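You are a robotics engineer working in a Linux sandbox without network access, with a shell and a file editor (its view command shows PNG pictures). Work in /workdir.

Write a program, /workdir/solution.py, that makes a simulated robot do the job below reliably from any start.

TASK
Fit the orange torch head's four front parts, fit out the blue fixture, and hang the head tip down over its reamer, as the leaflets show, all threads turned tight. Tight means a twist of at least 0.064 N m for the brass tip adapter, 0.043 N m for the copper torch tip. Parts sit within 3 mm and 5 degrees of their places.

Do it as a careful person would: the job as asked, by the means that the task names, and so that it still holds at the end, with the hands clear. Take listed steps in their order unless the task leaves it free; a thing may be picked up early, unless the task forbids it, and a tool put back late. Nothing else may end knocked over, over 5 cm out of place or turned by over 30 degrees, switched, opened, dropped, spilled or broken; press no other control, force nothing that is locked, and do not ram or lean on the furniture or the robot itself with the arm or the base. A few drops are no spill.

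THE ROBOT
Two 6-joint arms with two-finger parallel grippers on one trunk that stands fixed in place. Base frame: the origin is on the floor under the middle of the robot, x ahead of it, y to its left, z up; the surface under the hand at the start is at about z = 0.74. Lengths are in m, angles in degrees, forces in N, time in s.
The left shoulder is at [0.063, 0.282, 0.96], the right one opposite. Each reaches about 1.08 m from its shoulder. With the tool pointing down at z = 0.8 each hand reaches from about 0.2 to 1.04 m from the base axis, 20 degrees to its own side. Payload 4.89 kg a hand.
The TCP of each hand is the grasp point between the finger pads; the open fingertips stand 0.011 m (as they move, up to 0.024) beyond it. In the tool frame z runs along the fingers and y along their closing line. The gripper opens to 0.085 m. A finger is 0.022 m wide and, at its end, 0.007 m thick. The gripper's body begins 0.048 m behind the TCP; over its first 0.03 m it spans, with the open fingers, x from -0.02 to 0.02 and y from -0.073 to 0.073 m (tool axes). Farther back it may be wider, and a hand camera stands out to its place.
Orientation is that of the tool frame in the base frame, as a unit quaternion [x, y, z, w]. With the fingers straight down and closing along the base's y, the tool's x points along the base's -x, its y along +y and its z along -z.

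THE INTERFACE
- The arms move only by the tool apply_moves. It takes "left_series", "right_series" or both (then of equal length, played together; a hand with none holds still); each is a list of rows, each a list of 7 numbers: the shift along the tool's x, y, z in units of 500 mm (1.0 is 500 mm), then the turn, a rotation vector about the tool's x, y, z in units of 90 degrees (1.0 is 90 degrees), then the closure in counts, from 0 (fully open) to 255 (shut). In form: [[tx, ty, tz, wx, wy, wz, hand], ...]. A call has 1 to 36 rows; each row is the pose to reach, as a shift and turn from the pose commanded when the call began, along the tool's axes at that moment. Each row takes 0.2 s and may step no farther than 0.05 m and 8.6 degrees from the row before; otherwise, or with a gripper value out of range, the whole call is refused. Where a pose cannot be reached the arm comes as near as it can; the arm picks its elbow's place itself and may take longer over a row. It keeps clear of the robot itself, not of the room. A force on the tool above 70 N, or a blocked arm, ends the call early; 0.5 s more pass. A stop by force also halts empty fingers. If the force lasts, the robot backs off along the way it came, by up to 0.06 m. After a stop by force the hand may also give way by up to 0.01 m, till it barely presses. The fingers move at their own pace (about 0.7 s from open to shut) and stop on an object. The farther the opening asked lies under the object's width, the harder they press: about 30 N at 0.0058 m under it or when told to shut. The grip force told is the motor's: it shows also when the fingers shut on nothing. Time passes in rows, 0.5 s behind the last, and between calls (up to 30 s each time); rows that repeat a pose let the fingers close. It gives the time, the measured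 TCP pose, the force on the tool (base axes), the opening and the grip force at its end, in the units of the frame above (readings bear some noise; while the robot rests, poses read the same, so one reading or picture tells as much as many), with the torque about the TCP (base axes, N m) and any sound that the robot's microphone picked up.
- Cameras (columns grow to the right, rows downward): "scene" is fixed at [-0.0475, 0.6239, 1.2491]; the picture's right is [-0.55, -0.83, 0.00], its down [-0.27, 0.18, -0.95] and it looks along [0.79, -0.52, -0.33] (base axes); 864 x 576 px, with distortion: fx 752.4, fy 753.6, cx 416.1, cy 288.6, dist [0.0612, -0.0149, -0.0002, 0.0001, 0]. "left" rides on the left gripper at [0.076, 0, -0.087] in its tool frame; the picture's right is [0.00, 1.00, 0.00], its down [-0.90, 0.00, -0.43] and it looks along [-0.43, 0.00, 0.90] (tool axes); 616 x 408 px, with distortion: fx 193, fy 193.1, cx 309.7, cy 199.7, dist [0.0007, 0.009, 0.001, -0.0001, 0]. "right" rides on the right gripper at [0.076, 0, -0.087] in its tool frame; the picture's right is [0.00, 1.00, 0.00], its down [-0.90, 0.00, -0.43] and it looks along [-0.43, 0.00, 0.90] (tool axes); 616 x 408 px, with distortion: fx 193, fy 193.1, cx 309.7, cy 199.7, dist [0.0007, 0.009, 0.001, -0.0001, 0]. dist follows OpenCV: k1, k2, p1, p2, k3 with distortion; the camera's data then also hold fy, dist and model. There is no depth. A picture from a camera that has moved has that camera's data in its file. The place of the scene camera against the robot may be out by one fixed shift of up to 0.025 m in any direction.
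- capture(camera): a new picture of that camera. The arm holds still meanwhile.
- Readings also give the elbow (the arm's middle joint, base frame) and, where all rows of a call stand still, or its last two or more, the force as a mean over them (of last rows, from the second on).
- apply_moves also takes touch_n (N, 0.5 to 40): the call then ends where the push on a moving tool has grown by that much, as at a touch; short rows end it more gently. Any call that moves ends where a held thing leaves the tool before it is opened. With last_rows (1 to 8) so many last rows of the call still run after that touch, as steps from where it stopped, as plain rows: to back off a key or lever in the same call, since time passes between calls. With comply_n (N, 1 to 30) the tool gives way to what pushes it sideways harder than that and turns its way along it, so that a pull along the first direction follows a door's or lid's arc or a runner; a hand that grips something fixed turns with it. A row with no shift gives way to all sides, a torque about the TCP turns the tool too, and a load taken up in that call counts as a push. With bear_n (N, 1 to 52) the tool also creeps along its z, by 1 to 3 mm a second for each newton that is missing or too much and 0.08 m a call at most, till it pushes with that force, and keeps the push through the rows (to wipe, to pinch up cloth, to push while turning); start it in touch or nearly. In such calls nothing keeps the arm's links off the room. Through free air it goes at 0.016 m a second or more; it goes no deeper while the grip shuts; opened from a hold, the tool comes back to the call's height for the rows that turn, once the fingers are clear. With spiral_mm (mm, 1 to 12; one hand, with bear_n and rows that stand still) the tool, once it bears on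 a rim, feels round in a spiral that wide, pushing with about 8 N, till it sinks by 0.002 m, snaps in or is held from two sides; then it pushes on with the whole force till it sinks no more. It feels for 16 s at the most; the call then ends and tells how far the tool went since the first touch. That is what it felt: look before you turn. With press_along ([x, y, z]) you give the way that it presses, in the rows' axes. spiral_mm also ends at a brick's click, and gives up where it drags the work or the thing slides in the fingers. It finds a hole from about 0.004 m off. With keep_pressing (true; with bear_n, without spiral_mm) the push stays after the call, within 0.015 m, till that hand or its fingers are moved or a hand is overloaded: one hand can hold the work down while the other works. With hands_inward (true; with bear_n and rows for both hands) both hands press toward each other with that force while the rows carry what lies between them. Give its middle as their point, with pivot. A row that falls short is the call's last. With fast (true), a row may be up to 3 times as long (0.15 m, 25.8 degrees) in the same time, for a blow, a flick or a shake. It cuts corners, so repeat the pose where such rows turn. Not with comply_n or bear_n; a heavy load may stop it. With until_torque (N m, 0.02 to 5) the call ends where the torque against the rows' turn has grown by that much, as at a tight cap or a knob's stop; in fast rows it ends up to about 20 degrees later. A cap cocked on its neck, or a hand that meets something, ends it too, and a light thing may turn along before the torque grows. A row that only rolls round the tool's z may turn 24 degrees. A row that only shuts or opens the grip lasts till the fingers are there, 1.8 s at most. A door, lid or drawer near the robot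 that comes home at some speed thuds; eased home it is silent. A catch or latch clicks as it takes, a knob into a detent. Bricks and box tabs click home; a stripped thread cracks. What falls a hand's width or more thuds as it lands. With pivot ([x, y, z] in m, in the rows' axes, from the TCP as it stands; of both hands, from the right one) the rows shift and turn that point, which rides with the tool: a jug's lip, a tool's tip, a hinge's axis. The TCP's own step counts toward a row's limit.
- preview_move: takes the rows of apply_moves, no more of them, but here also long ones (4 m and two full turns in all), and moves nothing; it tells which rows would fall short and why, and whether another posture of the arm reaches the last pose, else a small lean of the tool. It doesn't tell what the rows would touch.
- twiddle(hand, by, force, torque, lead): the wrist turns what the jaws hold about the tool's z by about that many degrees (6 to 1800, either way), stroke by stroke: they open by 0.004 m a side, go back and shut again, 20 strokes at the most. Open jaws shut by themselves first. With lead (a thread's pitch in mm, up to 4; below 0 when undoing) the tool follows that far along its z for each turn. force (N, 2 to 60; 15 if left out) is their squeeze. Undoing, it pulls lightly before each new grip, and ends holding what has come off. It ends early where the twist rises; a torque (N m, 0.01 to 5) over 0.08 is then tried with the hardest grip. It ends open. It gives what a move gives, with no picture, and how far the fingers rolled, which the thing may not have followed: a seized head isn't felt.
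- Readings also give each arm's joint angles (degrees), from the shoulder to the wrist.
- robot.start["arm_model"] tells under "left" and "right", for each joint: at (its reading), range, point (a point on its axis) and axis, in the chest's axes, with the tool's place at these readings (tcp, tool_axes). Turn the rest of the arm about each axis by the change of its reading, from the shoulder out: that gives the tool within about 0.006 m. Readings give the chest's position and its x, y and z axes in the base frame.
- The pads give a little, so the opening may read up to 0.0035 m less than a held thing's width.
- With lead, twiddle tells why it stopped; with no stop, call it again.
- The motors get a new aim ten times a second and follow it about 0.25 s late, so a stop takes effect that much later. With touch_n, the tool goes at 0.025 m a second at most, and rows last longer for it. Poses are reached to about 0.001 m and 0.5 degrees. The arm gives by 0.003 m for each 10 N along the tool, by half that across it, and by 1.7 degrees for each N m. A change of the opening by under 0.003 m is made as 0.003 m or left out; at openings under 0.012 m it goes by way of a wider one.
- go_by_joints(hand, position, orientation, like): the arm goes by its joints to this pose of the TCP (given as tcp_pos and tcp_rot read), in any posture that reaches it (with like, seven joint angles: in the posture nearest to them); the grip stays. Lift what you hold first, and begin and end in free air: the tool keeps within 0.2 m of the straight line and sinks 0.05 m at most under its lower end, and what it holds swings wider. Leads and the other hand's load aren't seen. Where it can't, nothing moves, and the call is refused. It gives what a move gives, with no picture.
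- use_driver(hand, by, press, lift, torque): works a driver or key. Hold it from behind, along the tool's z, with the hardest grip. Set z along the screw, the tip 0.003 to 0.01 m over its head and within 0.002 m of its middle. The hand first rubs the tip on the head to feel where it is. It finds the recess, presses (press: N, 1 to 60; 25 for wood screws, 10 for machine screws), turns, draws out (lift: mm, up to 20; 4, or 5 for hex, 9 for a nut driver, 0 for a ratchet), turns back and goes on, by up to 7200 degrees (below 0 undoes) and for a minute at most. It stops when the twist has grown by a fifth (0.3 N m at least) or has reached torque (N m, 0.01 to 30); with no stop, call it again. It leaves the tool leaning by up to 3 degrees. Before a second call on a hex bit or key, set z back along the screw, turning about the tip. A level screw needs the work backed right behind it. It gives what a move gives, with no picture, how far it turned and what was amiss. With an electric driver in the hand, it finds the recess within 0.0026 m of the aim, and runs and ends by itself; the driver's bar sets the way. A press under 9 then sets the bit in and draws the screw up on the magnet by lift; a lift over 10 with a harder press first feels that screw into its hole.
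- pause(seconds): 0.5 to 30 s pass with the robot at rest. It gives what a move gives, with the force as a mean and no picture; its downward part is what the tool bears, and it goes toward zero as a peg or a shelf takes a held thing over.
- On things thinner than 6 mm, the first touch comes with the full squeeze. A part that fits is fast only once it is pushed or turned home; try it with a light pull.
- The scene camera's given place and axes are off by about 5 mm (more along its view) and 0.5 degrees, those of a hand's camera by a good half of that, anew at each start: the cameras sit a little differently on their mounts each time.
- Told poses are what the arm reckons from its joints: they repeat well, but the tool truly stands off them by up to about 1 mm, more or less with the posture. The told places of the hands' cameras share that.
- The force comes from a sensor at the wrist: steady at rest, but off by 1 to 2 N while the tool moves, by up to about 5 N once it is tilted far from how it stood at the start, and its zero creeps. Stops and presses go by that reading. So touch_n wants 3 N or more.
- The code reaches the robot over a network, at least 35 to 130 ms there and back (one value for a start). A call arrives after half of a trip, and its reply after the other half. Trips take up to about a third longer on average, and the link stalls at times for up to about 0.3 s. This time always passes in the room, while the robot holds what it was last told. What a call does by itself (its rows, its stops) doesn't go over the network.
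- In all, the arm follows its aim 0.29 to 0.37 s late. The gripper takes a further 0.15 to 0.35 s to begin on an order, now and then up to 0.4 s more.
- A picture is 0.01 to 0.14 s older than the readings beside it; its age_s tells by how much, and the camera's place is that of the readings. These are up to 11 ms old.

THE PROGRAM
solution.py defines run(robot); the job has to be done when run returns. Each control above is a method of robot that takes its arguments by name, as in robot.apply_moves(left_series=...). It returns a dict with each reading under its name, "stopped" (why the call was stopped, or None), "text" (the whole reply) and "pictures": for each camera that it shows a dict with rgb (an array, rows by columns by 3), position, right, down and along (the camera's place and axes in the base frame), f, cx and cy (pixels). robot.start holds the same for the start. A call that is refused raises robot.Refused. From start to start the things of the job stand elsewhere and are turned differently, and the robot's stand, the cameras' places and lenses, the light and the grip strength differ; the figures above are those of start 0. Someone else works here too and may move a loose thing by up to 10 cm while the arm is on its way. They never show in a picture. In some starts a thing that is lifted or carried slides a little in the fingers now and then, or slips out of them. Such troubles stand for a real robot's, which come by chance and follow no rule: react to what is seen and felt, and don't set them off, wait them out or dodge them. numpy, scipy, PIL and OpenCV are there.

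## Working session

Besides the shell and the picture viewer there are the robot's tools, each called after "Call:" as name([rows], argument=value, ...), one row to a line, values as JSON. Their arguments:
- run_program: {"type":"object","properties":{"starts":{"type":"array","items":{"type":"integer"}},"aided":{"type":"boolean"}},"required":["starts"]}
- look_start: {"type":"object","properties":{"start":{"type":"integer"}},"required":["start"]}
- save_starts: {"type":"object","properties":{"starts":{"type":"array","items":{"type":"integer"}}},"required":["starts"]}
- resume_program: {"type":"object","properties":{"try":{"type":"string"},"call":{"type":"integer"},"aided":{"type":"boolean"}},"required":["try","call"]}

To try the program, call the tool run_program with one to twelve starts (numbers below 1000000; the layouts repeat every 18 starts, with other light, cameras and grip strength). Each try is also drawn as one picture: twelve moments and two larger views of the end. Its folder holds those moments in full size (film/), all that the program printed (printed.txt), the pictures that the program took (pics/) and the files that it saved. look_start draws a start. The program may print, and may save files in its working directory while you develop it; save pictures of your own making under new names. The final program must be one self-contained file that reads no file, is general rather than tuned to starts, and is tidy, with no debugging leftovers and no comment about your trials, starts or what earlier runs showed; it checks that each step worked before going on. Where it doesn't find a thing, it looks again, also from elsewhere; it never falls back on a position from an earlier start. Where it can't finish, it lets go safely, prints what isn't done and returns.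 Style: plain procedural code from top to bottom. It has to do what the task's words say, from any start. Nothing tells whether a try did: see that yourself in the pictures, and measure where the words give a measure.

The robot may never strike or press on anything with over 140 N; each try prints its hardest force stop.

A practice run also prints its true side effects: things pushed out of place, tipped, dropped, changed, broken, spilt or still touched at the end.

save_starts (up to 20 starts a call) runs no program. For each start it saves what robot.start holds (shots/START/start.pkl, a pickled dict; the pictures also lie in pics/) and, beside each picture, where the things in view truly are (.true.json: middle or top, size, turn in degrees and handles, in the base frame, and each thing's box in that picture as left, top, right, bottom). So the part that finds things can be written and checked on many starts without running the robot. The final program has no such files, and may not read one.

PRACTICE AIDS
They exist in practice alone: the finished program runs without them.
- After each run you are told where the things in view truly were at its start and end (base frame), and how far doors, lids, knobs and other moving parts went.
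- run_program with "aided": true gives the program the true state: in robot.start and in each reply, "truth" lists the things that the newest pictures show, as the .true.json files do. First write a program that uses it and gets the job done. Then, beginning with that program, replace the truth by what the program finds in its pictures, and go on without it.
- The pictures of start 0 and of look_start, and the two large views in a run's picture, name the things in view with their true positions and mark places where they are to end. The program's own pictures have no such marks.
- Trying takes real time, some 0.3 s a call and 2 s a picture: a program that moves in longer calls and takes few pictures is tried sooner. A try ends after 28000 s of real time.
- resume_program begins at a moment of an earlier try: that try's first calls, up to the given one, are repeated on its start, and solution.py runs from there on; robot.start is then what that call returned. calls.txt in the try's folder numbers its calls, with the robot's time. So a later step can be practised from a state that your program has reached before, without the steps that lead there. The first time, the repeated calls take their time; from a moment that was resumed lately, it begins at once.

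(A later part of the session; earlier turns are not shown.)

```bash
cd /workdir && cat src/d_*.py src/g_*.py
```

```text
# ---------------------------------------------------------------- clearance

TRUNK = [(pose([0, 0, 0.425]), np.array([0.175, 0.185, 0.425])), (pose([0, 0, 0.6]), np.array([0.12, 0.6]))]
ROOMY = 0.03


def fingertip(width):
    """How far the fingertips stand beyond the TCP at this opening."""
    return np.sqrt(0.0575 ** 2 - (0.037 - (WIDEST - width) / 2) ** 2) - 0.033


def chain(start, end, radius, count):
    """A row of balls, each as x, y, z and radius."""
    return np.c_[np.linspace(start, end, count), np.full(count, radius)]


@functools.cache
def finger_balls(width):
    inner, tip = width / 2, fingertip(width)
    rows = []
    for x in (-0.009, 0, 0.009):
        rows.append(chain([x, inner + 0.002, tip - 0.002], [x, inner + 0.002, tip - 0.036], 0.002, 7))
        rows.append(chain([x, inner + 0.0055, tip - 0.002], [x, inner + 0.012, tip - 0.036], 0.002, 7))
    one = np.vstack(rows)
    return np.vstack([one, one * [1, -1, 1, 1]])


@functools.cache
def body_balls(width):
    inner, tip = width / 2, fingertip(width)
    rows = []
    for x in (-0.008, 0.008):
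        rows.append(chain([x, inner + 0.012, tip - 0.042], [x, inner + 0.025, tip - 0.052], 0.007, 3))
        rows.append(chain([x, inner + 0.025, tip - 0.052], [x, 0.058, -0.085], 0.008, 6))
        rows.append(chain([1.5 * x, inner + 0.009, tip - 0.046], [1.5 * x, 0.013, -0.077], 0.008, 6))
    one = np.vstack(rows)
    return np.vstack([one, one * [1, -1, 1, 1],
                      chain([0, -0.02, -0.085], [0, 0.02, -0.085], 0.026, 3),
                      chain([0, 0, -0.105], [0, 0, -0.26], 0.044, 8),
                      chain([0.082, 0, -0.1], [0.082, 0, -0.1], 0.032, 1),
                      chain([0.045, 0, -0.13], [0.065, 0, -0.12], 0.022, 2)])


def arm_balls(hand, joints):
    arm = arms[hand]
    points, across = arm["points"], arm["axes"][1]
    frames = link_frames(hand, joints)
    wrist = arm["tool"][:3, 3] - arm["tool_length"] * arm["tool"][:3, 2]
    inner_elbow = points[2] + across * (across @ (points[1] - points[2]))
    links = [(1, points[1], inner_elbow, 0.062, 8), (2, inner_elbow, points[2], 0.065, 3),
             (2, points[2], points[3], 0.048, 12),
             (2, points[3] + 0.02 * unit(points[3] - points[4]), points[4], 0.047, 6),
             (3, points[4] + 0.02 * unit(points[4] - wrist), wrist, 0.047, 5)]
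    return np.vstack([chain(into_base(frames[k], a), into_base(frames[k], b), radius, count)
                      for k, a, b, radius, count in links])


def placed(frame, balls):
    return np.c_[into_base(frame, balls[:, :3]), balls[:, 3]]


def lowest(frame, balls):
    return np.min(into_base(frame, balls[:, :3])[:, 2] - balls[:, 3])


def distance_to(solid, points):
    """Signed distance to a box (three half sizes) or a cylinder (radius and half length)."""
    frame, half = solid
    x, y, z = np.abs(frame[:3, :3].T @ (points - frame[:3, 3]).T)
    over = np.array([np.sqrt(x * x + y * y), z] if len(half) == 2 else [x, y, z]) - half[:, None]
    return np.linalg.norm(np.maximum(over, 0), axis=0) + np.minimum(over.max(0), 0)


def gaps(balls, solids):
    """The distance from the balls to each solid, as far as it is less than roomy."""
    middle = balls[:, :3].mean(0)
    reach = np.max(np.linalg.norm(balls[:, :3] - middle, axis=1) + balls[:, 3]) + ROOMY
    return np.array([min(ROOMY, np.min(distance_to(solid, balls[:, :3]) - balls[:, 3]))
                     if math.dist(solid[0][:3, 3], middle) - math.hypot(*solid[1]) < reach else ROOMY for solid in solids])


@functools.cache
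def hand_balls(*widths):
    return np.vstack([balls(width) for width in widths for balls in (finger_balls, body_balls)])


def travelling_balls(load):
    """The hand with its load or, if empty, at any opening."""
    if load is None:
        return hand_balls(0, WIDEST / 2, WIDEST)
    return np.vstack([hand_balls(load["width"]), placed(load["grip"], hull_of(load["kind"]))])


def parking_pose(hand):
    return pose([0.4, 0.52 if hand == "left" else -0.52, TABLE + 0.38], FINGERS_DOWN)


def parked_solids(hand):
    """One box round an arm that waits in its parking pose."""
    tool = parking_pose(hand)
    balls = np.vstack([placed(tool, hand_balls(WIDEST)), arm_balls(hand, joints_for(hand, tool))])
    frame = pose(axes=turn(UP, angle_about(UP, EX, tool[:3, 3] - arms[hand]["points"][0])))
    low, high = (pick(into_frame(frame, balls[:, :3]) + side * balls[:, 3:], 0) for pick, side in ((np.min, -1), (np.max, 1)))
    return [(frame @ pose((low + high) / 2), (high - low) / 2)]


def gaps_at(hand, tool, balls, solids, spare=0.02):
    """The clearances of the arm and of balls that ride on the tool, with room to spare from the robot itself.

    They are below zero if the pose is out of reach.
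    """
    joints, own = joints_for(hand, tool), TRUNK + arms[other(hand)]["parked"]
    if joints is None:
        return np.full(len(solids + own), -1.0)
    arm, balls = arm_balls(hand, joints)[-16:] + [0, 0, 0, 0.008], placed(tool, balls)
    return np.r_[np.minimum(gaps(balls, solids), gaps(arm, solids)), gaps(np.vstack([arm, balls]) + [0, 0, 0, spare], own)]


def obstacles(*without):
    """All that stands in the way, but for the given parts."""
    return world["furniture"] + part_solids(*without)


def part_solids(*without):
    return [solid for part in world["parts"] if part["frame"] is not None and not any(part is one for one in without)
            for solid in solids_of(part["kind"], part["frame"])]


# ---------------------------------------------------------------- moving

def note(reply):
    latest.update(reply)
    world["clicked"] = world["clicked"] or "snap" in reply["text"] or "click" in reply["text"]
    return reply


def closure_for(width):
    return float(np.clip(255 * (1 - width / WIDEST), 0, 255))


def follow(robot, hand, way, width=None, **options):
    """Take the tool through the poses of a way; returns the last reply."""
    if width is not None:
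        arms[hand]["closure"] = closure_for(width)
    for first in range(0, len(way), 36):
        start = tool_pose(hand)
        changes = [difference(start, tool) for tool in way[first:first + 36]]
        rows = [[*map(float, change[:3] / 0.5), *map(float, change[3:] / (np.pi / 2)), arms[hand]["closure"]]
                for change in changes]
        reply = note(robot.apply_moves(**{hand + "_series": rows}, **options))
        if reply["stopped"]:
            break
        if "out of reach" in reply["text"] and math.dist(tool_pose(hand)[:3, 3], nudged(start, changes[-1])[:3, 3]) > 0.004:
            raise Trouble("the %s arm could not get there" % hand)
    return reply


def swing(hand, start, end):
    """Poses from start to end with all joints turning evenly, or None if either is out of reach."""
    first, last = joints_for(hand, start), joints_for(hand, end)
    if first is None or last is None:
        return None
    count = len(straight(start, end))
    while True:
        way = [pose_at(hand, first + (last - first) * k / count) for k in range(1, count)] + [end]
        if all(len(straight(a, b, 0.045, 7.8)) == 1 for a, b in zip([start] + way, way)):
            return way
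        count += 1 + count // 6


def drawn_in(hand, tool, distance):
    """A pose that is far out, brought nearer to the shoulder."""
    outward = (tool[:3, 3] - arms[hand]["points"][1]) * [1, 1, 0]
    return shifted(tool, -unit(outward) * distance * (np.linalg.norm(outward) > 0.5))


def find_way(hand, start, end, solids, load):
    """A clear way between two poses: up, across above the loose things, and down."""
    balls = travelling_balls(load)
    ends = [(tool, max(-0.02, gaps_at(hand, tool, balls, solids, 0).min())) for tool in (start, end)]
    least = min(0.004, ends[0][1] - 0.001, ends[1][1] - 0.001)
    far = np.linalg.norm((end - start)[:2, 3]) > 0.03
    best, best_cost = None, np.inf
    for back in (0.0, 0.08, 0.16):
        for clearance in (0.0, 0.07, 0.135, 0.19, 0.25, 0.3, 0.36, 0.44)[2 * far:]:
            rise, fall = (shifted(drawn_in(hand, tool, back), UP * max(0, TABLE + clearance - lowest(tool, balls)))
                          for tool in (start, end))
            across = swing(hand, rise, fall)
            if across is None:
                continue
            way = straight(start, rise) + across + straight(fall, end)
            cost = plain = 0.01 * len(way)
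            for tool in way:
                clear = gaps_at(hand, tool, balls, solids, 0).min()
                wanted = min(ROOMY, *(there + 0.2 * np.linalg.norm(difference(tool, near) * [1, 1, 1, 0.1, 0.1, 0.1])
                                     for near, there in ends))
                cost += np.inf if clear < least else max(0, wanted - clear) / max(clear, 0.002)
                if cost >= best_cost:
                    break
            if cost < plain + 0.2:
                return way
            if cost < best_cost:
                best, best_cost = way, cost
    return best


def pass_along(robot, hand, way, width=None, **options):
    """Follow a way on which the hand should meet nothing."""
    if way is None:
        raise Trouble("there is no clear way for the %s hand" % hand)
    if follow(robot, hand, way, width, **options)["stopped"]:
        raise Trouble(latest["stopped"])


def way_to(hand, goal):
    return find_way(hand, tool_pose(hand), goal, obstacles(), arms[hand]["load"])


def park(robot, hand):
    if np.linalg.norm(difference(tool_pose(hand), parking_pose(hand))) > 0.05:
        pass_along(robot, hand, way_to(hand, parking_pose(hand)))


def travel(robot, hand, goal, width=None):
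    park(robot, other(hand))
    pass_along(robot, hand, way_to(hand, goal), width)


def shift_by(robot, hand, shift, step=0.02):
    pass_along(robot, hand, straight(tool_pose(hand), shifted(tool_pose(hand), shift), step))


def set_opening(robot, hand, width):
    follow(robot, hand, [tool_pose(hand)], width)


# ---------------------------------------------------------------- choosing grasps

# Where the pads take a part from above: its width there and the heights on its axis, the better one first (mm).
GRIPS = {"head": (52, 76, 90), "torch": (52, 76, 90), "adapter": (12, 18, 28), "diffuser": (20, 13, 21), "tip": (10, 18.5, 24),
         "nozzle": (27, 36, 48), "reserve": (27, 36, 48), "reamer": (13.5, 32.5, 35.5), "rest": (52, 103, 111),
         "spray cup": (34, 20, 24.5), "flask": (38, 55, 63), "spatter cup": (50, 26, 33)}
# The same from the side, and for a part that stands on its head.
SIDE_GRIPS = {"head": (52, 76, 69, 88, 47, 97), "torch": (52, 78, 86, 70, 94, 47), "adapter": (12, 16, 25, 7, 34, -2),
              "diffuser": (20, 11, 18, 4, 25, -3), "tip": (10, 15, 20.5, 9.5, 26, 4), "nozzle": (27, 36, 46, 24, 54, 12),
              "reserve": (27, 36, 46, 24, 54, 12), "reamer": (24.5, 19, 23.5, 14.5, 28, 10), "rest": (52, 100, 110, 92, 119, 12),
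              "spray cup": (34, 22, 26, 18, 30), "flask": (38, 42, 56, 26, 66, 10), "spatter cup": (50, 26, 33, 19, 40, 12)}
HEADSTAND_GRIPS = {**SIDE_GRIPS, "spray cup": (22, 1.5, 0), "spatter cup": (50, 8, 15, 1), "rest": (52, 12, 100, 92)}
# How far the tool may lean from a part's axis when it takes the part to its seat, and when it sets it down on the table.
SEATING_LEANS = {"head": (45, 55, 38), "torch": (-90, -75, -105, -60)}
STANDING_LEANS = (0, -20, 20, -30, 30, -45, 45, -60, 60, -75, -90)
LAYING_LEANS = (-90, 90, -60, 60, -120, 120, -135, 135, -150, 150, -40, 40, 180)
SLANTS = (0, 18, -18, 32, -32)
# After how many degrees of spin a part's shape repeats.
PERIODS = {"head": 60, "spatter cup": 180}
# How much wider than the part the fingers may open, and the drawback of each choice.
ROOMS = {0.007: 2.8, 0.012: 1.0, 0.02: 0.0}
HOVER = 0.03
LIFT = 0.035
LEEWAY = 0.012


def grasp_on(kind, frame, tool, width, to_stand):
    """A grasp, given in the part's frame, moved so that the fingers keep off the ground; returns it in the base frame."""
    fingers = finger_balls(width)
    tool = frame @ shifted(tool, UP * to_stand * max(0, 0.0035 - lowest(tool, fingers)))
    upward = np.cross(tool[:3, 1], frame[:3, 2]) if lying(frame) else UP
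    return shifted(tool, upward * max(0, lowest(frame, hull_of(kind)) + 0.002 - lowest(tool, fingers)) / upward[2])


def grasps_across(kind, frame, leans, to_stand, slanted=False):
    """All grasps across a part with these leans from its axis, each as its drawback, the tool's pose and the width.

    Slanted ones come from aside and use the very fingertips, for a part that lies against something.
    """
    for lean in leans:
        size, *heights = (HEADSTAND_GRIPS if tilt_of(frame) > 150 else SIDE_GRIPS if lean else GRIPS)[kind]
        asides = [0] if 0 < abs(lean) < 110 or kind in THREADS else [0, 0.006, -0.006]
        if lying(frame):
            spins = np.degrees(np.arctan2(frame[2, 1], frame[2, 0])) + 180 * (lean > 0) + np.array(SLANTS if slanted else [0])
        else:
            spins = range(0, 360, 90 if kind == "spatter cup" else 15)
        for spin, (rank, height), aside in itertools.product(spins, enumerate(heights), asides):
            width = (size - 2 * CUP_STRETCH * round(np.sin(np.radians(spin)) ** 2) * (kind == "spatter cup")) * MM
            beyond = 0.0035 if slanted else max(0.008, width / 4)
            tool = pose(UP * height * MM, tool_axes(spin, lean)) @ pose([aside, 0, beyond - fingertip(width)])
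            tool = grasp_on(kind, frame, tool, width, to_stand)
            if tool[2, 2] < 0.3 and gaps(placed(tool, body_balls(width)), solids_of(kind, frame)).min() > -0.002:
                yield lean ** 2 / 1500 + 1.5 * ((rank + 1) // 2) ** 2 + 3 * bool(aside), tool, width


def grasps_endwise(kind, frame):
    """All grasps on the two ends of a lying part."""
    yaw = angle_about(UP, EY, frame[:3, 2] * [1, 1, 0])
    fingers = finger_balls(length_of(kind))
    for about, aside in itertools.product((0, 180), (0, 0.008, -0.008)):
        tool = pose(middle_of(kind, frame), tool_axes(yaw + about)) @ pose(EX * aside)
        yield 3 * bool(aside), shifted(tool, UP * (lowest(frame, hull_of(kind)) + 0.002 - lowest(tool, fingers))), length_of(kind)


def backed(tool, distance):
    return tool @ pose(-UP * distance)


def standoff(kind, grip):
    """How far the tool has to draw back along its fingers to be well clear of a part."""
    return max(0.05, 0.05 - into_base(grip, UP * length_of(kind))[2] if grip[2, 2] < -0.85 else 0.03 + GRIPS[kind][0] * MM)


def awkwardness(hand, part, frame, grip, widths, way_up):
    """How cramped and how far out it is for the hand at a grasp, behind it and above it; infinite if it cannot be there."""
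    tool, way_back, solids = frame @ inverse(grip), standoff(part["kind"], grip), obstacles(part)
    least = ROOMY
    for there in (tool, backed(tool, way_back), shifted(tool, UP * way_up), backed(tool, way_back / 2), shifted(tool, UP * way_up / 3)):
        least = np.minimum(least, gaps_at(hand, there, hand_balls(*widths), solids))
        if least.min() < 0.001:
            return np.inf
    joints = joints_for(hand, tool)
    stretch = math.dist(backed(tool, arms[hand]["tool_length"])[:3, 3], arms[hand]["points"][1])
    return (np.sum(np.maximum(0.012 / least - 1, 0)) + 8 * max(0, stretch - 0.65) + abs(joints[5]) / 180
            + abs(abs(joints[4]) - 90) / 90)


def best_goal(part, grasp, frames, way_up):
    """Which of these poses of a held part suits the hand best; None if none will do."""
    widths = grasp["width"], grasp["width"] + LEEWAY
    costs = [awkwardness(grasp["hand"], part, frame, grasp["grip"], widths, way_up) for frame in frames]
    return frames[int(np.argmin(costs))] if min(costs, default=np.inf) < np.inf else None


def seat_of(part):
    return world["fixture"] @ pose(part["seat"], turn(EX, 180 * (part["kind"] == "torch")))


def hover_over(goal, part, grip, at_seat):
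    """The tool's pose from which a held part is lowered to its goal."""
    return shifted(goal, UP * (HOVER + at_seat * part["depth"])) @ inverse(grip)


def seat_goal(part, grasp):
    """The pose in which a held part is best put on its seat."""
    frames = [spun(seat_of(part), spin) for spin in range(0, 360, PERIODS.get(part["kind"], 15))]
    return best_goal(part, grasp, frames, part["depth"] + HOVER)


def free_spots(part):
    """The most open places on the table, other than the part's own, from where it can best go on to its seat."""
    spots = into_base(world["fixture"], level_grid(np.arange(-190, 200, 15), np.arange(-600, 350, 15), 0).reshape(-1, 3) * MM)
    room = np.min([distance_to(solid, spots + UP * height) for solid in obstacles(part)[1:] for height in (0.01, 0.06)], 0)
    merits = np.minimum(room, 0.09) - 0.12 * np.linalg.norm(spots[:, :2] - [0.55, 0], axis=1) - (room < 0.04)
    merits -= 0.5 * (spots[:, 1] * np.sign(seat_of(part)[1, 3]) < -0.2)
    origin = part["last"] if part["frame"] is None else middle_of(part["kind"], part["frame"])
    merits -= 0.1 * (np.linalg.norm((spots - origin)[:, :2], axis=1) < 0.03)
    chosen = []
    for _ in range(5):
        chosen.append(spots[merits.argmax()])
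        merits[np.linalg.norm(spots - chosen[-1], axis=1) < 0.08] = -np.inf
    return chosen


def table_frames(kind, grip, pitch, spot):
    """The poses of a held part that rests on a spot of the table while the tool leans by pitch."""
    frames = [pose(axes=tool_axes(yaw, pitch) @ grip[:3, :3]) for yaw in range(0, 360, 20)]
    return [shifted(frame, spot - np.r_[middle_of(kind, frame)[:2], lowest(frame, hull_of(kind))]) for frame in frames]


def table_goal(part, grasp, standing, spots):
    """Where to set a held part down: upright, or else lying with its top toward the robot; None if there is no such place."""
    kind, grip = part["kind"], grasp["grip"]
    lean = np.degrees(np.arctan2(-grip[0, 2], -grip[2, 2]))
    pitch = lean if standing else lean - np.sign(lean) * LYING_TILTS.get(kind, [90])[0]
    if abs(grip[1, 2]) > 0.5 or abs(lean) > 170:
        pitch = 0
    for spot in spots:
        frames = [frame for frame in table_frames(kind, grip, pitch, spot) if (not lying(frame) or frame[0, 2] < -0.3)
                  and gaps(placed(frame, hull_of(kind)), obstacles(part)[1:]).min() > 0.015]
        goal = best_goal(part, grasp, frames, 0.04)
        if goal is not None:
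            return goal
    return None


def best_first(part, candidates):
    """The possible ones among some grasps, for either hand, from the best to the worst."""
    kind, frame = part["kind"], part["frame"]
    rated = []
    waiting = [(drawback + angle_between(tool[:3, 2], -UP) ** 2 / 1500 + 0.3 * (hand == "right"), hand, inverse(tool) @ frame, width)
               for drawback, tool, width in candidates for hand in HANDS]
    for drawback, hand, grip, width in sorted(waiting, key=lambda one: one[0]):
        while rated and rated[0]["cost"] < drawback + 0.7:
            yield rated.pop(0)
        costs = {}
        for room, penalty in ROOMS.items():
            if np.inf not in costs:
                costs[awkwardness(hand, part, frame, grip, (width, min(width + room, WIDEST)), LIFT) + penalty] = room
        if min(costs) < np.inf:
            rated.append({"cost": drawback + min(costs), "kind": kind, "hand": hand, "grip": grip, "width": width, "room": costs[min(costs)]})
            rated.sort(key=lambda grasp: grasp["cost"])
    yield from rated


def choose_grasp(part, for_seat):
    """How to take a part: so that it can go to its seat if possible, else so that it can be stood up, or at least laid, elsewhere."""
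    kind, frame, spots = part["kind"], part["frame"], free_spots(part)
    choices = [("seat", grasps_across(kind, frame, SEATING_LEANS.get(kind, (0,)) if for_seat else (), True)),
               ("stand", grasps_across(kind, frame, STANDING_LEANS, True)), ("lay", grasps_across(kind, frame, LAYING_LEANS, False))]
    if lying(frame) and length_of(kind) < WIDEST - LEEWAY:
        choices.append(("lay", grasps_endwise(kind, frame)))
    if lying(frame) and kind != "spatter cup":
        choices.append(("lay", grasps_across(kind, frame, LAYING_LEANS, False, slanted=True)))
    for purpose, candidates in choices:
        hopeless = []
        for grasp in best_first(part, candidates):
            hand, grip = grasp["hand"], grasp["grip"]
            if any(hand == one["hand"] and np.allclose(grip[:, 2:], one["grip"][:, 2:], atol=1e-4) for one in hopeless):
                continue
            goal = seat_goal(part, grasp) if purpose == "seat" else table_goal(part, grasp, purpose == "stand", spots)
            if goal is None:
                hopeless += [grasp] * (kind not in PERIODS)
            elif find_way(hand, shifted(frame, UP * LIFT) @ inverse(grip), hover_over(goal, part, grip, purpose == "seat"),
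                          obstacles(part), grasp):
                return dict(grasp, purpose=purpose)
    return None
```

```bash
cd /workdir && cat src/h_*.py
```

```text
# ---------------------------------------------------------------- handling

def lose(part, place):
    part.update(frame=None, last=place, seated=False, fast=False)


def holds(hand):
    return latest[hand + "_width"] > 0.003


def held_frame(hand):
    return tool_pose(hand) @ arms[hand]["load"]["grip"]


def lower_end(kind, frame):
    return into_base(frame, UP * length_of(kind) * (frame[2, 2] < 0))


def touching(robot, hand, way, push):
    """Follow a way till the tool meets something; tells whether it did."""
    stopped = follow(robot, hand, way, touch_n=push)["stopped"]
    if stopped and "as was asked" not in stopped:
        raise Trouble(stopped)
    return bool(stopped)


def lower(robot, hand, distance, push):
    """Go slowly straight down; tells whether the tool met something."""
    legs = max(1, int(np.ceil(distance / 0.028)))
    return any(touching(robot, hand, straight(tool_pose(hand), shifted(tool_pose(hand), -UP * distance / legs), 0.0008), push)
               for _ in range(legs))


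def centre(robot, hand, point, spot):
    """Bring a point that rides on the tool over a spot, keeping its height."""
    for gain in (0.9, 0.6, 0.6):
        miss = (spot - into_base(tool_pose(hand), point)) * [1, 1, 0]
        if np.linalg.norm(miss) < 0.0005 or touching(robot, hand, [shifted(tool_pose(hand), gain * miss)], 8):
            break


def close_in(robot, hand, tool):
    """Bring the open fingers along their own line to a grasp."""
    ahead = backed(tool, max(0, -into_frame(tool, tool_pose(hand)[:3, 3])[2] - 0.02))
    pass_along(robot, hand, straight(tool_pose(hand), ahead, 0.01))
    centre(robot, hand, np.zeros(3), ahead[:3, 3])
    touching(robot, hand, straight(ahead, tool, 0.004), 6)
    if math.dist(tool_pose(hand)[:3, 3], tool[:3, 3]) > 0.003:
        pass_along(robot, hand, straight(tool_pose(hand), backed(ahead, 0.02), 0.02))
        raise Trouble("the fingers met something")


def aim_at(view, part):
    """The pose of a part that is about to be taken, as the picture shows it, and the tool's pose for taking it."""
    kind, tool = part["kind"], part["frame"] @ inverse(part["grip"])
    eye, points = camera_of(view)[:3, 3], into_base(part["frame"], skin_of(kind)[0])
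    hiding = [solid for solid in fixture_solids(world["fixture"])[:2] if blocked(eye, points, [solid]).mean() > 0.2]
    frame, score = resting_fit([unexplained(view, part_solids(part) + hiding)], kind, part["frame"], 0.0025)
    confirmed = part["last"] is not None and math.dist(part["last"], middle_of(kind, frame)) < 0.005
    if score < (0.5 if confirmed else 0.8) * PASSABLE.get(kind, 0.3):
        lose(part, middle_of(kind, frame))
        raise Trouble("it is no longer where it was")
    if kind == "spatter cup" or lying(frame):
        return frame, frame @ inverse(part["grip"])
    tool = shifted(tool, (frame - part["frame"])[:3, 3])
    if kind in THREADS and part["purpose"] == "seat":
        on_flats = spun(tool, wrapped(angle_about(-UP, tool[:3, 0], frame[:3, 0]), 60))
        widths = part["width"], part["width"] + part["room"]
        if awkwardness(part["hand"], part, frame, inverse(on_flats) @ frame, widths, LIFT) < part["cost"] + 1:
            return frame, on_flats
    return frame, tool


def squeezed(kind, grip):
    """A part's pose in the tool's frame once the pads have centred and squared it."""
    axis = grip[:3, 2] if abs(grip[1, 2]) > 0.5 else unit(grip[:3, 2] * [1, 0, 1])
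    return pose(middle_of(kind, grip) * [1, 0, 1] - axis * length_of(kind) / 2,
                Rotation.from_rotvec(np.cross(grip[:3, 2], axis)).as_matrix() @ grip[:3, :3])


def fit_in_hand(view, part, slide, across, along, tilt):
    """Fit a held part, taking it to have slid so far; it may be off so much across and along its axis, and tilted between the pads."""
    kind, tool, frame = part["kind"], tool_pose(part["hand"]), held_frame(part["hand"])
    axis = frame[:3, 2]
    aside = unit(np.cross(tool[:3, 1], axis)) if abs(part["grip"][1, 2]) < 0.5 else unit(np.cross(tool[:3, 2], axis))
    pivot = pose(frame[:3, 3] + axis * into_frame(frame, tool[:3, 3])[2], np.c_[aside, np.cross(axis, aside), axis])
    return fit_part([view], kind, shifted(frame, slide * axis), [across, 0.0004, along, 0.004, tilt, 0.3 * (kind in THREADS)], pivot=pivot)


def check_grip(view, part):
    """See how a part sits in the fingers: as before, slid along its axis, or shifted and tilted."""
    kind, hand = part["kind"], part["hand"]
    if not holds(hand):
        raise Trouble("it has left the fingers")
    count = 1 + int(length_of(kind) / 0.035)
    slides = 0.007 * np.arange(-count, count + 1)
    guesses = [(0.2, 0, 0.0003, 0.0008, 0.006), *[(0.15, slide, 0.0003, 0.003, 0.015) for slide in slides],
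               *[(0, slide, 0.003, 0.003, 0.12) for slide in slides]]
    before, rated = held_frame(hand), []
    for bonus, *guess in guesses:
        frame, share = fit_in_hand(view, part, *guess)
        change = 3 * math.dist(frame[:3, 3], before[:3, 3]) + 0.008 * angle_between(frame[:3, 2], before[:3, 2])
        rated.append((bonus + share + likeness([view], kind, frame)[0] - change, frame))
    _, frame = max(rated, key=lambda one: one[0])
    part["grip"] = inverse(tool_pose(hand)) @ (head_spun_right([view], frame) if kind in HEAVY else frame)


def let_go(robot, part):
    hand = part["hand"]
    part["frame"], arms[hand]["load"] = held_frame(hand), None
    set_opening(robot, hand, part["width"] + LEEWAY)
    shift_by(robot, hand, -tool_pose(hand)[:3, 2] * standoff(part["kind"], part["grip"]), 0.012)


def set_down(robot, part):
    """Put a held part on a free spot of the table, upright if that can be done."""
    hand, spots = part["hand"], free_spots(part)
    goals = (table_goal(part, part, standing, spots) for standing in (True, False))
    goal = next((goal for goal in goals if goal is not None), None)
    if goal is None:
        raise Trouble("there is no free spot for it")
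    travel(robot, hand, hover_over(goal, part, part["grip"], False))
    check_grip(look(robot, hand), part)
    goal = spun(goal, np.degrees(difference(goal, held_frame(hand))[5]))
    if best_goal(part, part, [goal], HOVER) is None:
        raise Trouble("it sits askew in the fingers")
    tool = goal @ inverse(part["grip"])
    touching(robot, hand, straight(tool_pose(hand), shifted(tool, UP * 0.005), 0.003, 3), 5)
    if not (lower(robot, hand, 0.012, 3) or lower(robot, hand, 0.012, 3)):
        raise Trouble("it did not meet the table")
    let_go(robot, part)
    part["frame"] = shifted(goal, (part["frame"] - goal)[:3, 3] * [1, 1, 0])


def part_of_kind(kind):
    return next(part for part in world["parts"] if part["kind"] == kind)


def seat_in_view(view, part):
    """Where the picture shows the middle of a held part's seat."""
    held = solids_of(part["kind"], held_frame(part["hand"]))
    if part["kind"] not in GUIDES:
        frame, _ = fit_fixture(part["hand"], [view], world["fixture"], (3, 2, 1.5, 1.5), held + part_solids(), calibrate=False)
        return into_base(frame, part["seat"])
    guide = part_of_kind(GUIDES[part["kind"]])
    top = UP * length_of(guide["kind"])
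    frame, _ = fit_part([view], guide["kind"], guide["frame"], [0.0015, 0.0015, 0.0002, 0.006, 0.006, 0.3 * (guide["kind"] in THREADS)],
                        held + obstacles(guide), pose(into_base(guide["frame"], top)))
    return np.r_[into_base(frame, top)[:2], seat_of(part)[2, 3]]


def feel_in(robot, part, seat, tries):
    """Lower a held part onto its seat; where it lands on the rim, lift it and try right beside. Tells whether it went on."""
    kind, hand = part["kind"], part["hand"]
    end, aim = into_frame(seat @ inverse(part["grip"]), lower_end(kind, seat)), lower_end(kind, seat)
    pass_along(robot, hand, straight(tool_pose(hand), shifted(seat, UP * (part["depth"] + 0.005)) @ inverse(part["grip"]), 0.008, 3))
    pattern = level_grid(np.arange(-6, 6.1, 0.25), np.arange(-6, 6.1, 0.25), 0).reshape(-1, 3)
    pattern = pattern[np.argsort(np.linalg.norm(pattern, axis=1))] * part["step"]
    spots, ledge = aim + pattern, part["depth"]
    for _ in range(tries):
        centre(robot, hand, end, spots[0])
        lower(robot, hand, into_base(tool_pose(hand), end)[2] - aim[2] + 0.005, part["push"])
        reached = into_base(tool_pose(hand), end)
        if reached[2] - aim[2] < part["home"]:
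            return True
        if reached[2] - aim[2] < ledge - 0.004:
            spots, ledge = reached + pattern, reached[2] - aim[2]
        for tried, apart in ((spots[0], 0.5), (reached, 0.9)):
            spots = spots[np.linalg.norm((spots - tried)[:, :2], axis=1) > apart * part["step"]]
        shift_by(robot, hand, UP * 0.004)
    return False


def pick_up(robot, part, grasp):
    part.update(grasp)
    kind, hand = part["kind"], part["hand"]
    before = backed(part["frame"] @ inverse(part["grip"]), standoff(kind, part["grip"]))
    travel(robot, hand, before, part["width"] + part["room"])
    view = look(robot, hand)
    check_neighbours(view, part)
    frame, tool = aim_at(view, part)
    lose(part, middle_of(kind, frame))
    close_in(robot, hand, tool)
    set_opening(robot, hand, 0)
    if abs(latest[hand + "_width"] - part["width"]) > 0.0045:
        set_opening(robot, hand, part["width"] + part["room"])
        pass_along(robot, hand, straight(tool_pose(hand), before, 0.02))
        raise Trouble("the fingers did not close on it")
    arms[hand]["load"] = part
    part["grip"] = squeezed(kind, inverse(tool_pose(hand)) @ frame)
    part["grip"] = taken = inverse(tool_pose(hand)) @ fit_in_hand(look(robot, hand), part, 0, 0.001, 0.0003, 0.006)[0]
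    shift_by(robot, hand, UP * LIFT, 0.007)
    if kind in HEAVY:
        check_grip(look(robot, hand), part)
        if math.dist(part["grip"][:3, 3], taken[:3, 3]) > 0.02 and not lying(frame):
            feel_in(robot, dict(world["steps"][0], hand=hand, grip=part["grip"]), frame, 24)
            let_go(robot, part)
            raise Trouble("it slid in the fingers")


def put_on_seat(robot, part):
    kind, hand = part["kind"], part["hand"]
    seat = seat_goal(part, part)
    if seat is None:
        raise Trouble("the hand cannot get to its seat")
    travel(robot, hand, hover_over(seat, part, part["grip"], True))
    part["yaw"] = angle_about(UP, -EX, tool_pose(hand)[:3, 0] * [1, 1, 0])
    world["clicked"] = False
    for tries in (6, 10, 24):
        view = look(robot, hand)
        check_grip(view, part)
        spin = np.degrees(difference(seat, held_frame(hand))[5])
        seat = pose(seat_in_view(view, part), spun(seat, spin - wrapped(spin, PERIODS.get(kind, 1e-6)))[:3, :3])
        if (kind in THREADS and tilt_of(part["grip"]) < 176) or best_goal(part, part, [seat], part["depth"]) is None:
            raise Trouble("it sits askew in the fingers")
        if feel_in(robot, part, seat, tries):
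            break
        shift_by(robot, hand, UP * (hover_over(seat, part, part["grip"], True) - tool_pose(hand))[2, 3], 0.008)
    else:
        raise Trouble("it would not go onto its seat")
    part["seated"] = True
    if kind in THREADS:
        note(robot.twiddle(hand=hand, by=300, force=20, torque=THREADS[kind], lead=PITCH))
    let_go(robot, part)


def seen_on_seat(view, part):
    """Tell whether a picture shows a part on its seat, and if so note where exactly."""
    kind = part["kind"]
    frame, share = fit_part([view], kind, part["frame"], [0.001, 0.001, 0.0005, 0.01, 0.01, 0.3 * (kind in THREADS)], obstacles(part))
    seen = share > 0.38 and likeness([view], kind, frame)[0] > 0.8 * PASSABLE.get(kind, 0.3)
    if seen:
        part["frame"] = frame
    return seen


def check_seat(robot, part):
    """Look, if need be from several sides, whether a part sits on its seat."""
    middle = middle_of(part["kind"], part["frame"])
    if not (seen_on_seat(look(robot, part["hand"]), part)
            or any(seen_on_seat(view, part) for view in look_round(robot, middle, 0.13 + 0.5 * length_of(part["kind"])))):
        lose(part, middle)
        raise Trouble("it is not on its seat")


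def above(part, height, width):
    """The tool's pose with the fingertips at a height on a seated part's axis."""
    return pose(into_base(part["frame"], UP * height) + UP * fingertip(width), tool_axes(part["yaw"]))


def screw_tight(robot, part):
    """Turn a seated part till a fresh grip meets the full twist at once."""
    kind, hand = part["kind"], part["hand"]
    tool = above(part, GRIPS[kind][1] * MM - 0.008, part["width"])
    travel(robot, hand, backed(tool, 0.05), part["width"] + LEEWAY)
    close_in(robot, hand, tool)
    for _ in range(5):
        reply = note(robot.twiddle(hand=hand, by=900, force=20, torque=THREADS[kind], lead=PITCH))
        tight = "torque asked" in (reply["stopped"] or "") and reply["fingers rolled"] < 60
        if tight:
            break
    set_opening(robot, hand, part["width"] + LEEWAY)
    shift_by(robot, hand, UP * 0.05, 0.012)
    if not tight:
        raise Trouble("its thread did not come tight")


def press_home(robot, part):
    """Push a seated part down with the fingertips till it clicks."""
    kind, hand = part["kind"], part["hand"]
    tool = above(part, length_of(kind), CLICKS[kind])
    travel(robot, hand, backed(tool, 0.016), CLICKS[kind])
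    centre(robot, hand, UP * fingertip(CLICKS[kind]), tool[:3, 3])
    if lower(robot, hand, 0.028, 4):
        for push in (22, 32):
            if not world["clicked"]:
                follow(robot, hand, [tool_pose(hand)] * 10, bear_n=push)
    proud = tool_pose(hand)[2, 3] - fingertip(CLICKS[kind]) - length_of(kind) - seat_of(part)[2, 3]
    away = shifted(tool_pose(hand), UP * 0.055)
    if follow(robot, hand, straight(tool_pose(hand), away, 0.012))["stopped"]:
        pass_along(robot, hand, straight(tool_pose(hand), away, 0.012))
    if abs(proud) > (0.004 if world["clicked"] else 0.002):
        raise Trouble("it did not click home")


def neighbours(part):
    """The loose parts near enough to a part to be in the hand's way, the nearest first."""
    hull = into_base(part["frame"], hull_of(part["kind"])[:, :3])
    loose = [one for one in world["parts"] if one is not part and one["frame"] is not None and not one["seated"]]
    apart = [min(distance_to(solid, hull).min() for solid in solids_of(one["kind"], one["frame"])) for one in loose]
    return [loose[k] for k in np.argsort(apart) if apart[k] < 0.07]


def fetch(robot, part):
    """Bring a part to its seat, or to where it is easier to take; if it is hemmed in, move a neighbour away."""
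    for one in world["parts"]:
        if one["frame"] is None and (one is part or one["last"] is not None):
            find_again(robot, one)
    for one in [part] + neighbours(part):
        grasp = choose_grasp(one, one is part)
        if grasp is not None:
            pick_up(robot, one, grasp)
            (put_on_seat if grasp["purpose"] == "seat" else set_down)(robot, one)
            return
    lose(part, middle_of(part["kind"], part["frame"]))
    raise Trouble("no hand can take hold of it")


def fit(robot, part):
    """Do what is still to be done for one part."""
    if not part["seated"]:
        fetch(robot, part)
    if part["seated"]:
        if part["kind"] in THREADS or part["kind"] in CLICKS:
            travel(robot, part["hand"], above(part, length_of(part["kind"]) + HOVER, part["width"]))
            check_seat(robot, part)
            (screw_tight if part["kind"] in THREADS else press_home)(robot, part)
        part["frame"][2, 3] = min(part["frame"][2, 3], seat_of(part)[2, 3])
        check_seat(robot, part)
        part["fast"] = True


def free_hands(robot):
    """After trouble: set down what is still held, and note where something has been dropped."""
    for hand in HANDS:
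        part = arms[hand]["load"]
        if part is not None:
            note(robot.pause(seconds=1.0))
            if holds(hand):
                shift_by(robot, hand, UP * (part["depth"] + 0.02), 0.008)
                set_down(robot, part)
                continue
            frame, seat, arms[hand]["load"] = held_frame(hand), seat_of(part)[:3, 3], None
            lose(part, middle_of(part["kind"], frame))
            if math.dist(frame[:2, 3], seat[:2]) < 0.006:
                part.update(frame=pose(seat + UP * part["home"] / 2, frame[:3, :3]), seated=True)


def put_straight_down(robot):
    """Leave what a hand still holds on whatever is below it."""
    for hand in HANDS:
        if arms[hand]["load"] is not None:
            lower(robot, hand, tool_pose(hand)[2, 3] - TABLE, 4)
            let_go(robot, arms[hand]["load"])


def park_both(robot):
    for hand in HANDS:
        park(robot, hand)


def keep_trying(robot, part):
    for _ in range(10):
        try:
            free_hands(robot)
            fit(robot, part)
        except Lost:
            raise
        except (Trouble, robot.Refused) as trouble:
            print("%s: %s" % (part["kind"], trouble))
        if part["fast"]:
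            return
    raise Trouble("the %s could not be fitted" % part["kind"])


# ---------------------------------------------------------------- the job

def prepare(robot):
    latest.update(robot.start)
    learn_arms(robot.start)
    for hand in HANDS:
        arms[hand]["parked"] = parked_solids(hand)
    steps = [{"kind": kind, "seat": np.array(seat) * MM, "depth": depth * MM, "home": home * MM, "step": step * MM, "push": push,
              "frame": None, "last": None, "yaw": 0, "seated": False, "fast": False} for kind, seat, depth, home, step, push in JOB]
    world.update(steps=steps, parts=steps[:-1], leaflets=[], clicked=False)


def do_steps(robot):
    for part in world["steps"]:
        if part["kind"] == "torch":
            part["frame"] = world["steps"][0]["frame"]
            world["parts"] = world["steps"][5:]
        if part["kind"] == "head" and part["frame"] is not None and math.dist(part["frame"][:3, 3], seat_of(part)[:3, 3]) < 0.004:
            part.update(seated=True, fast=True)
        if not part["fast"]:
            keep_trying(robot, part)


def run(robot):
    prepare(robot)
    try:
        survey(robot)
        do_steps(robot)
    except (Trouble, robot.Refused) as trouble:
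        print("Stopped:", trouble)
    for clear in (free_hands, put_straight_down, park_both):
        try:
            clear(robot)
        except (Trouble, robot.Refused) as trouble:
            print("While clearing the hands:", trouble)
    left = [part["kind"] for part in world["steps"] if not part["fast"]]
    print("Not done: " + ", ".join(left) if left else "All done.")
```

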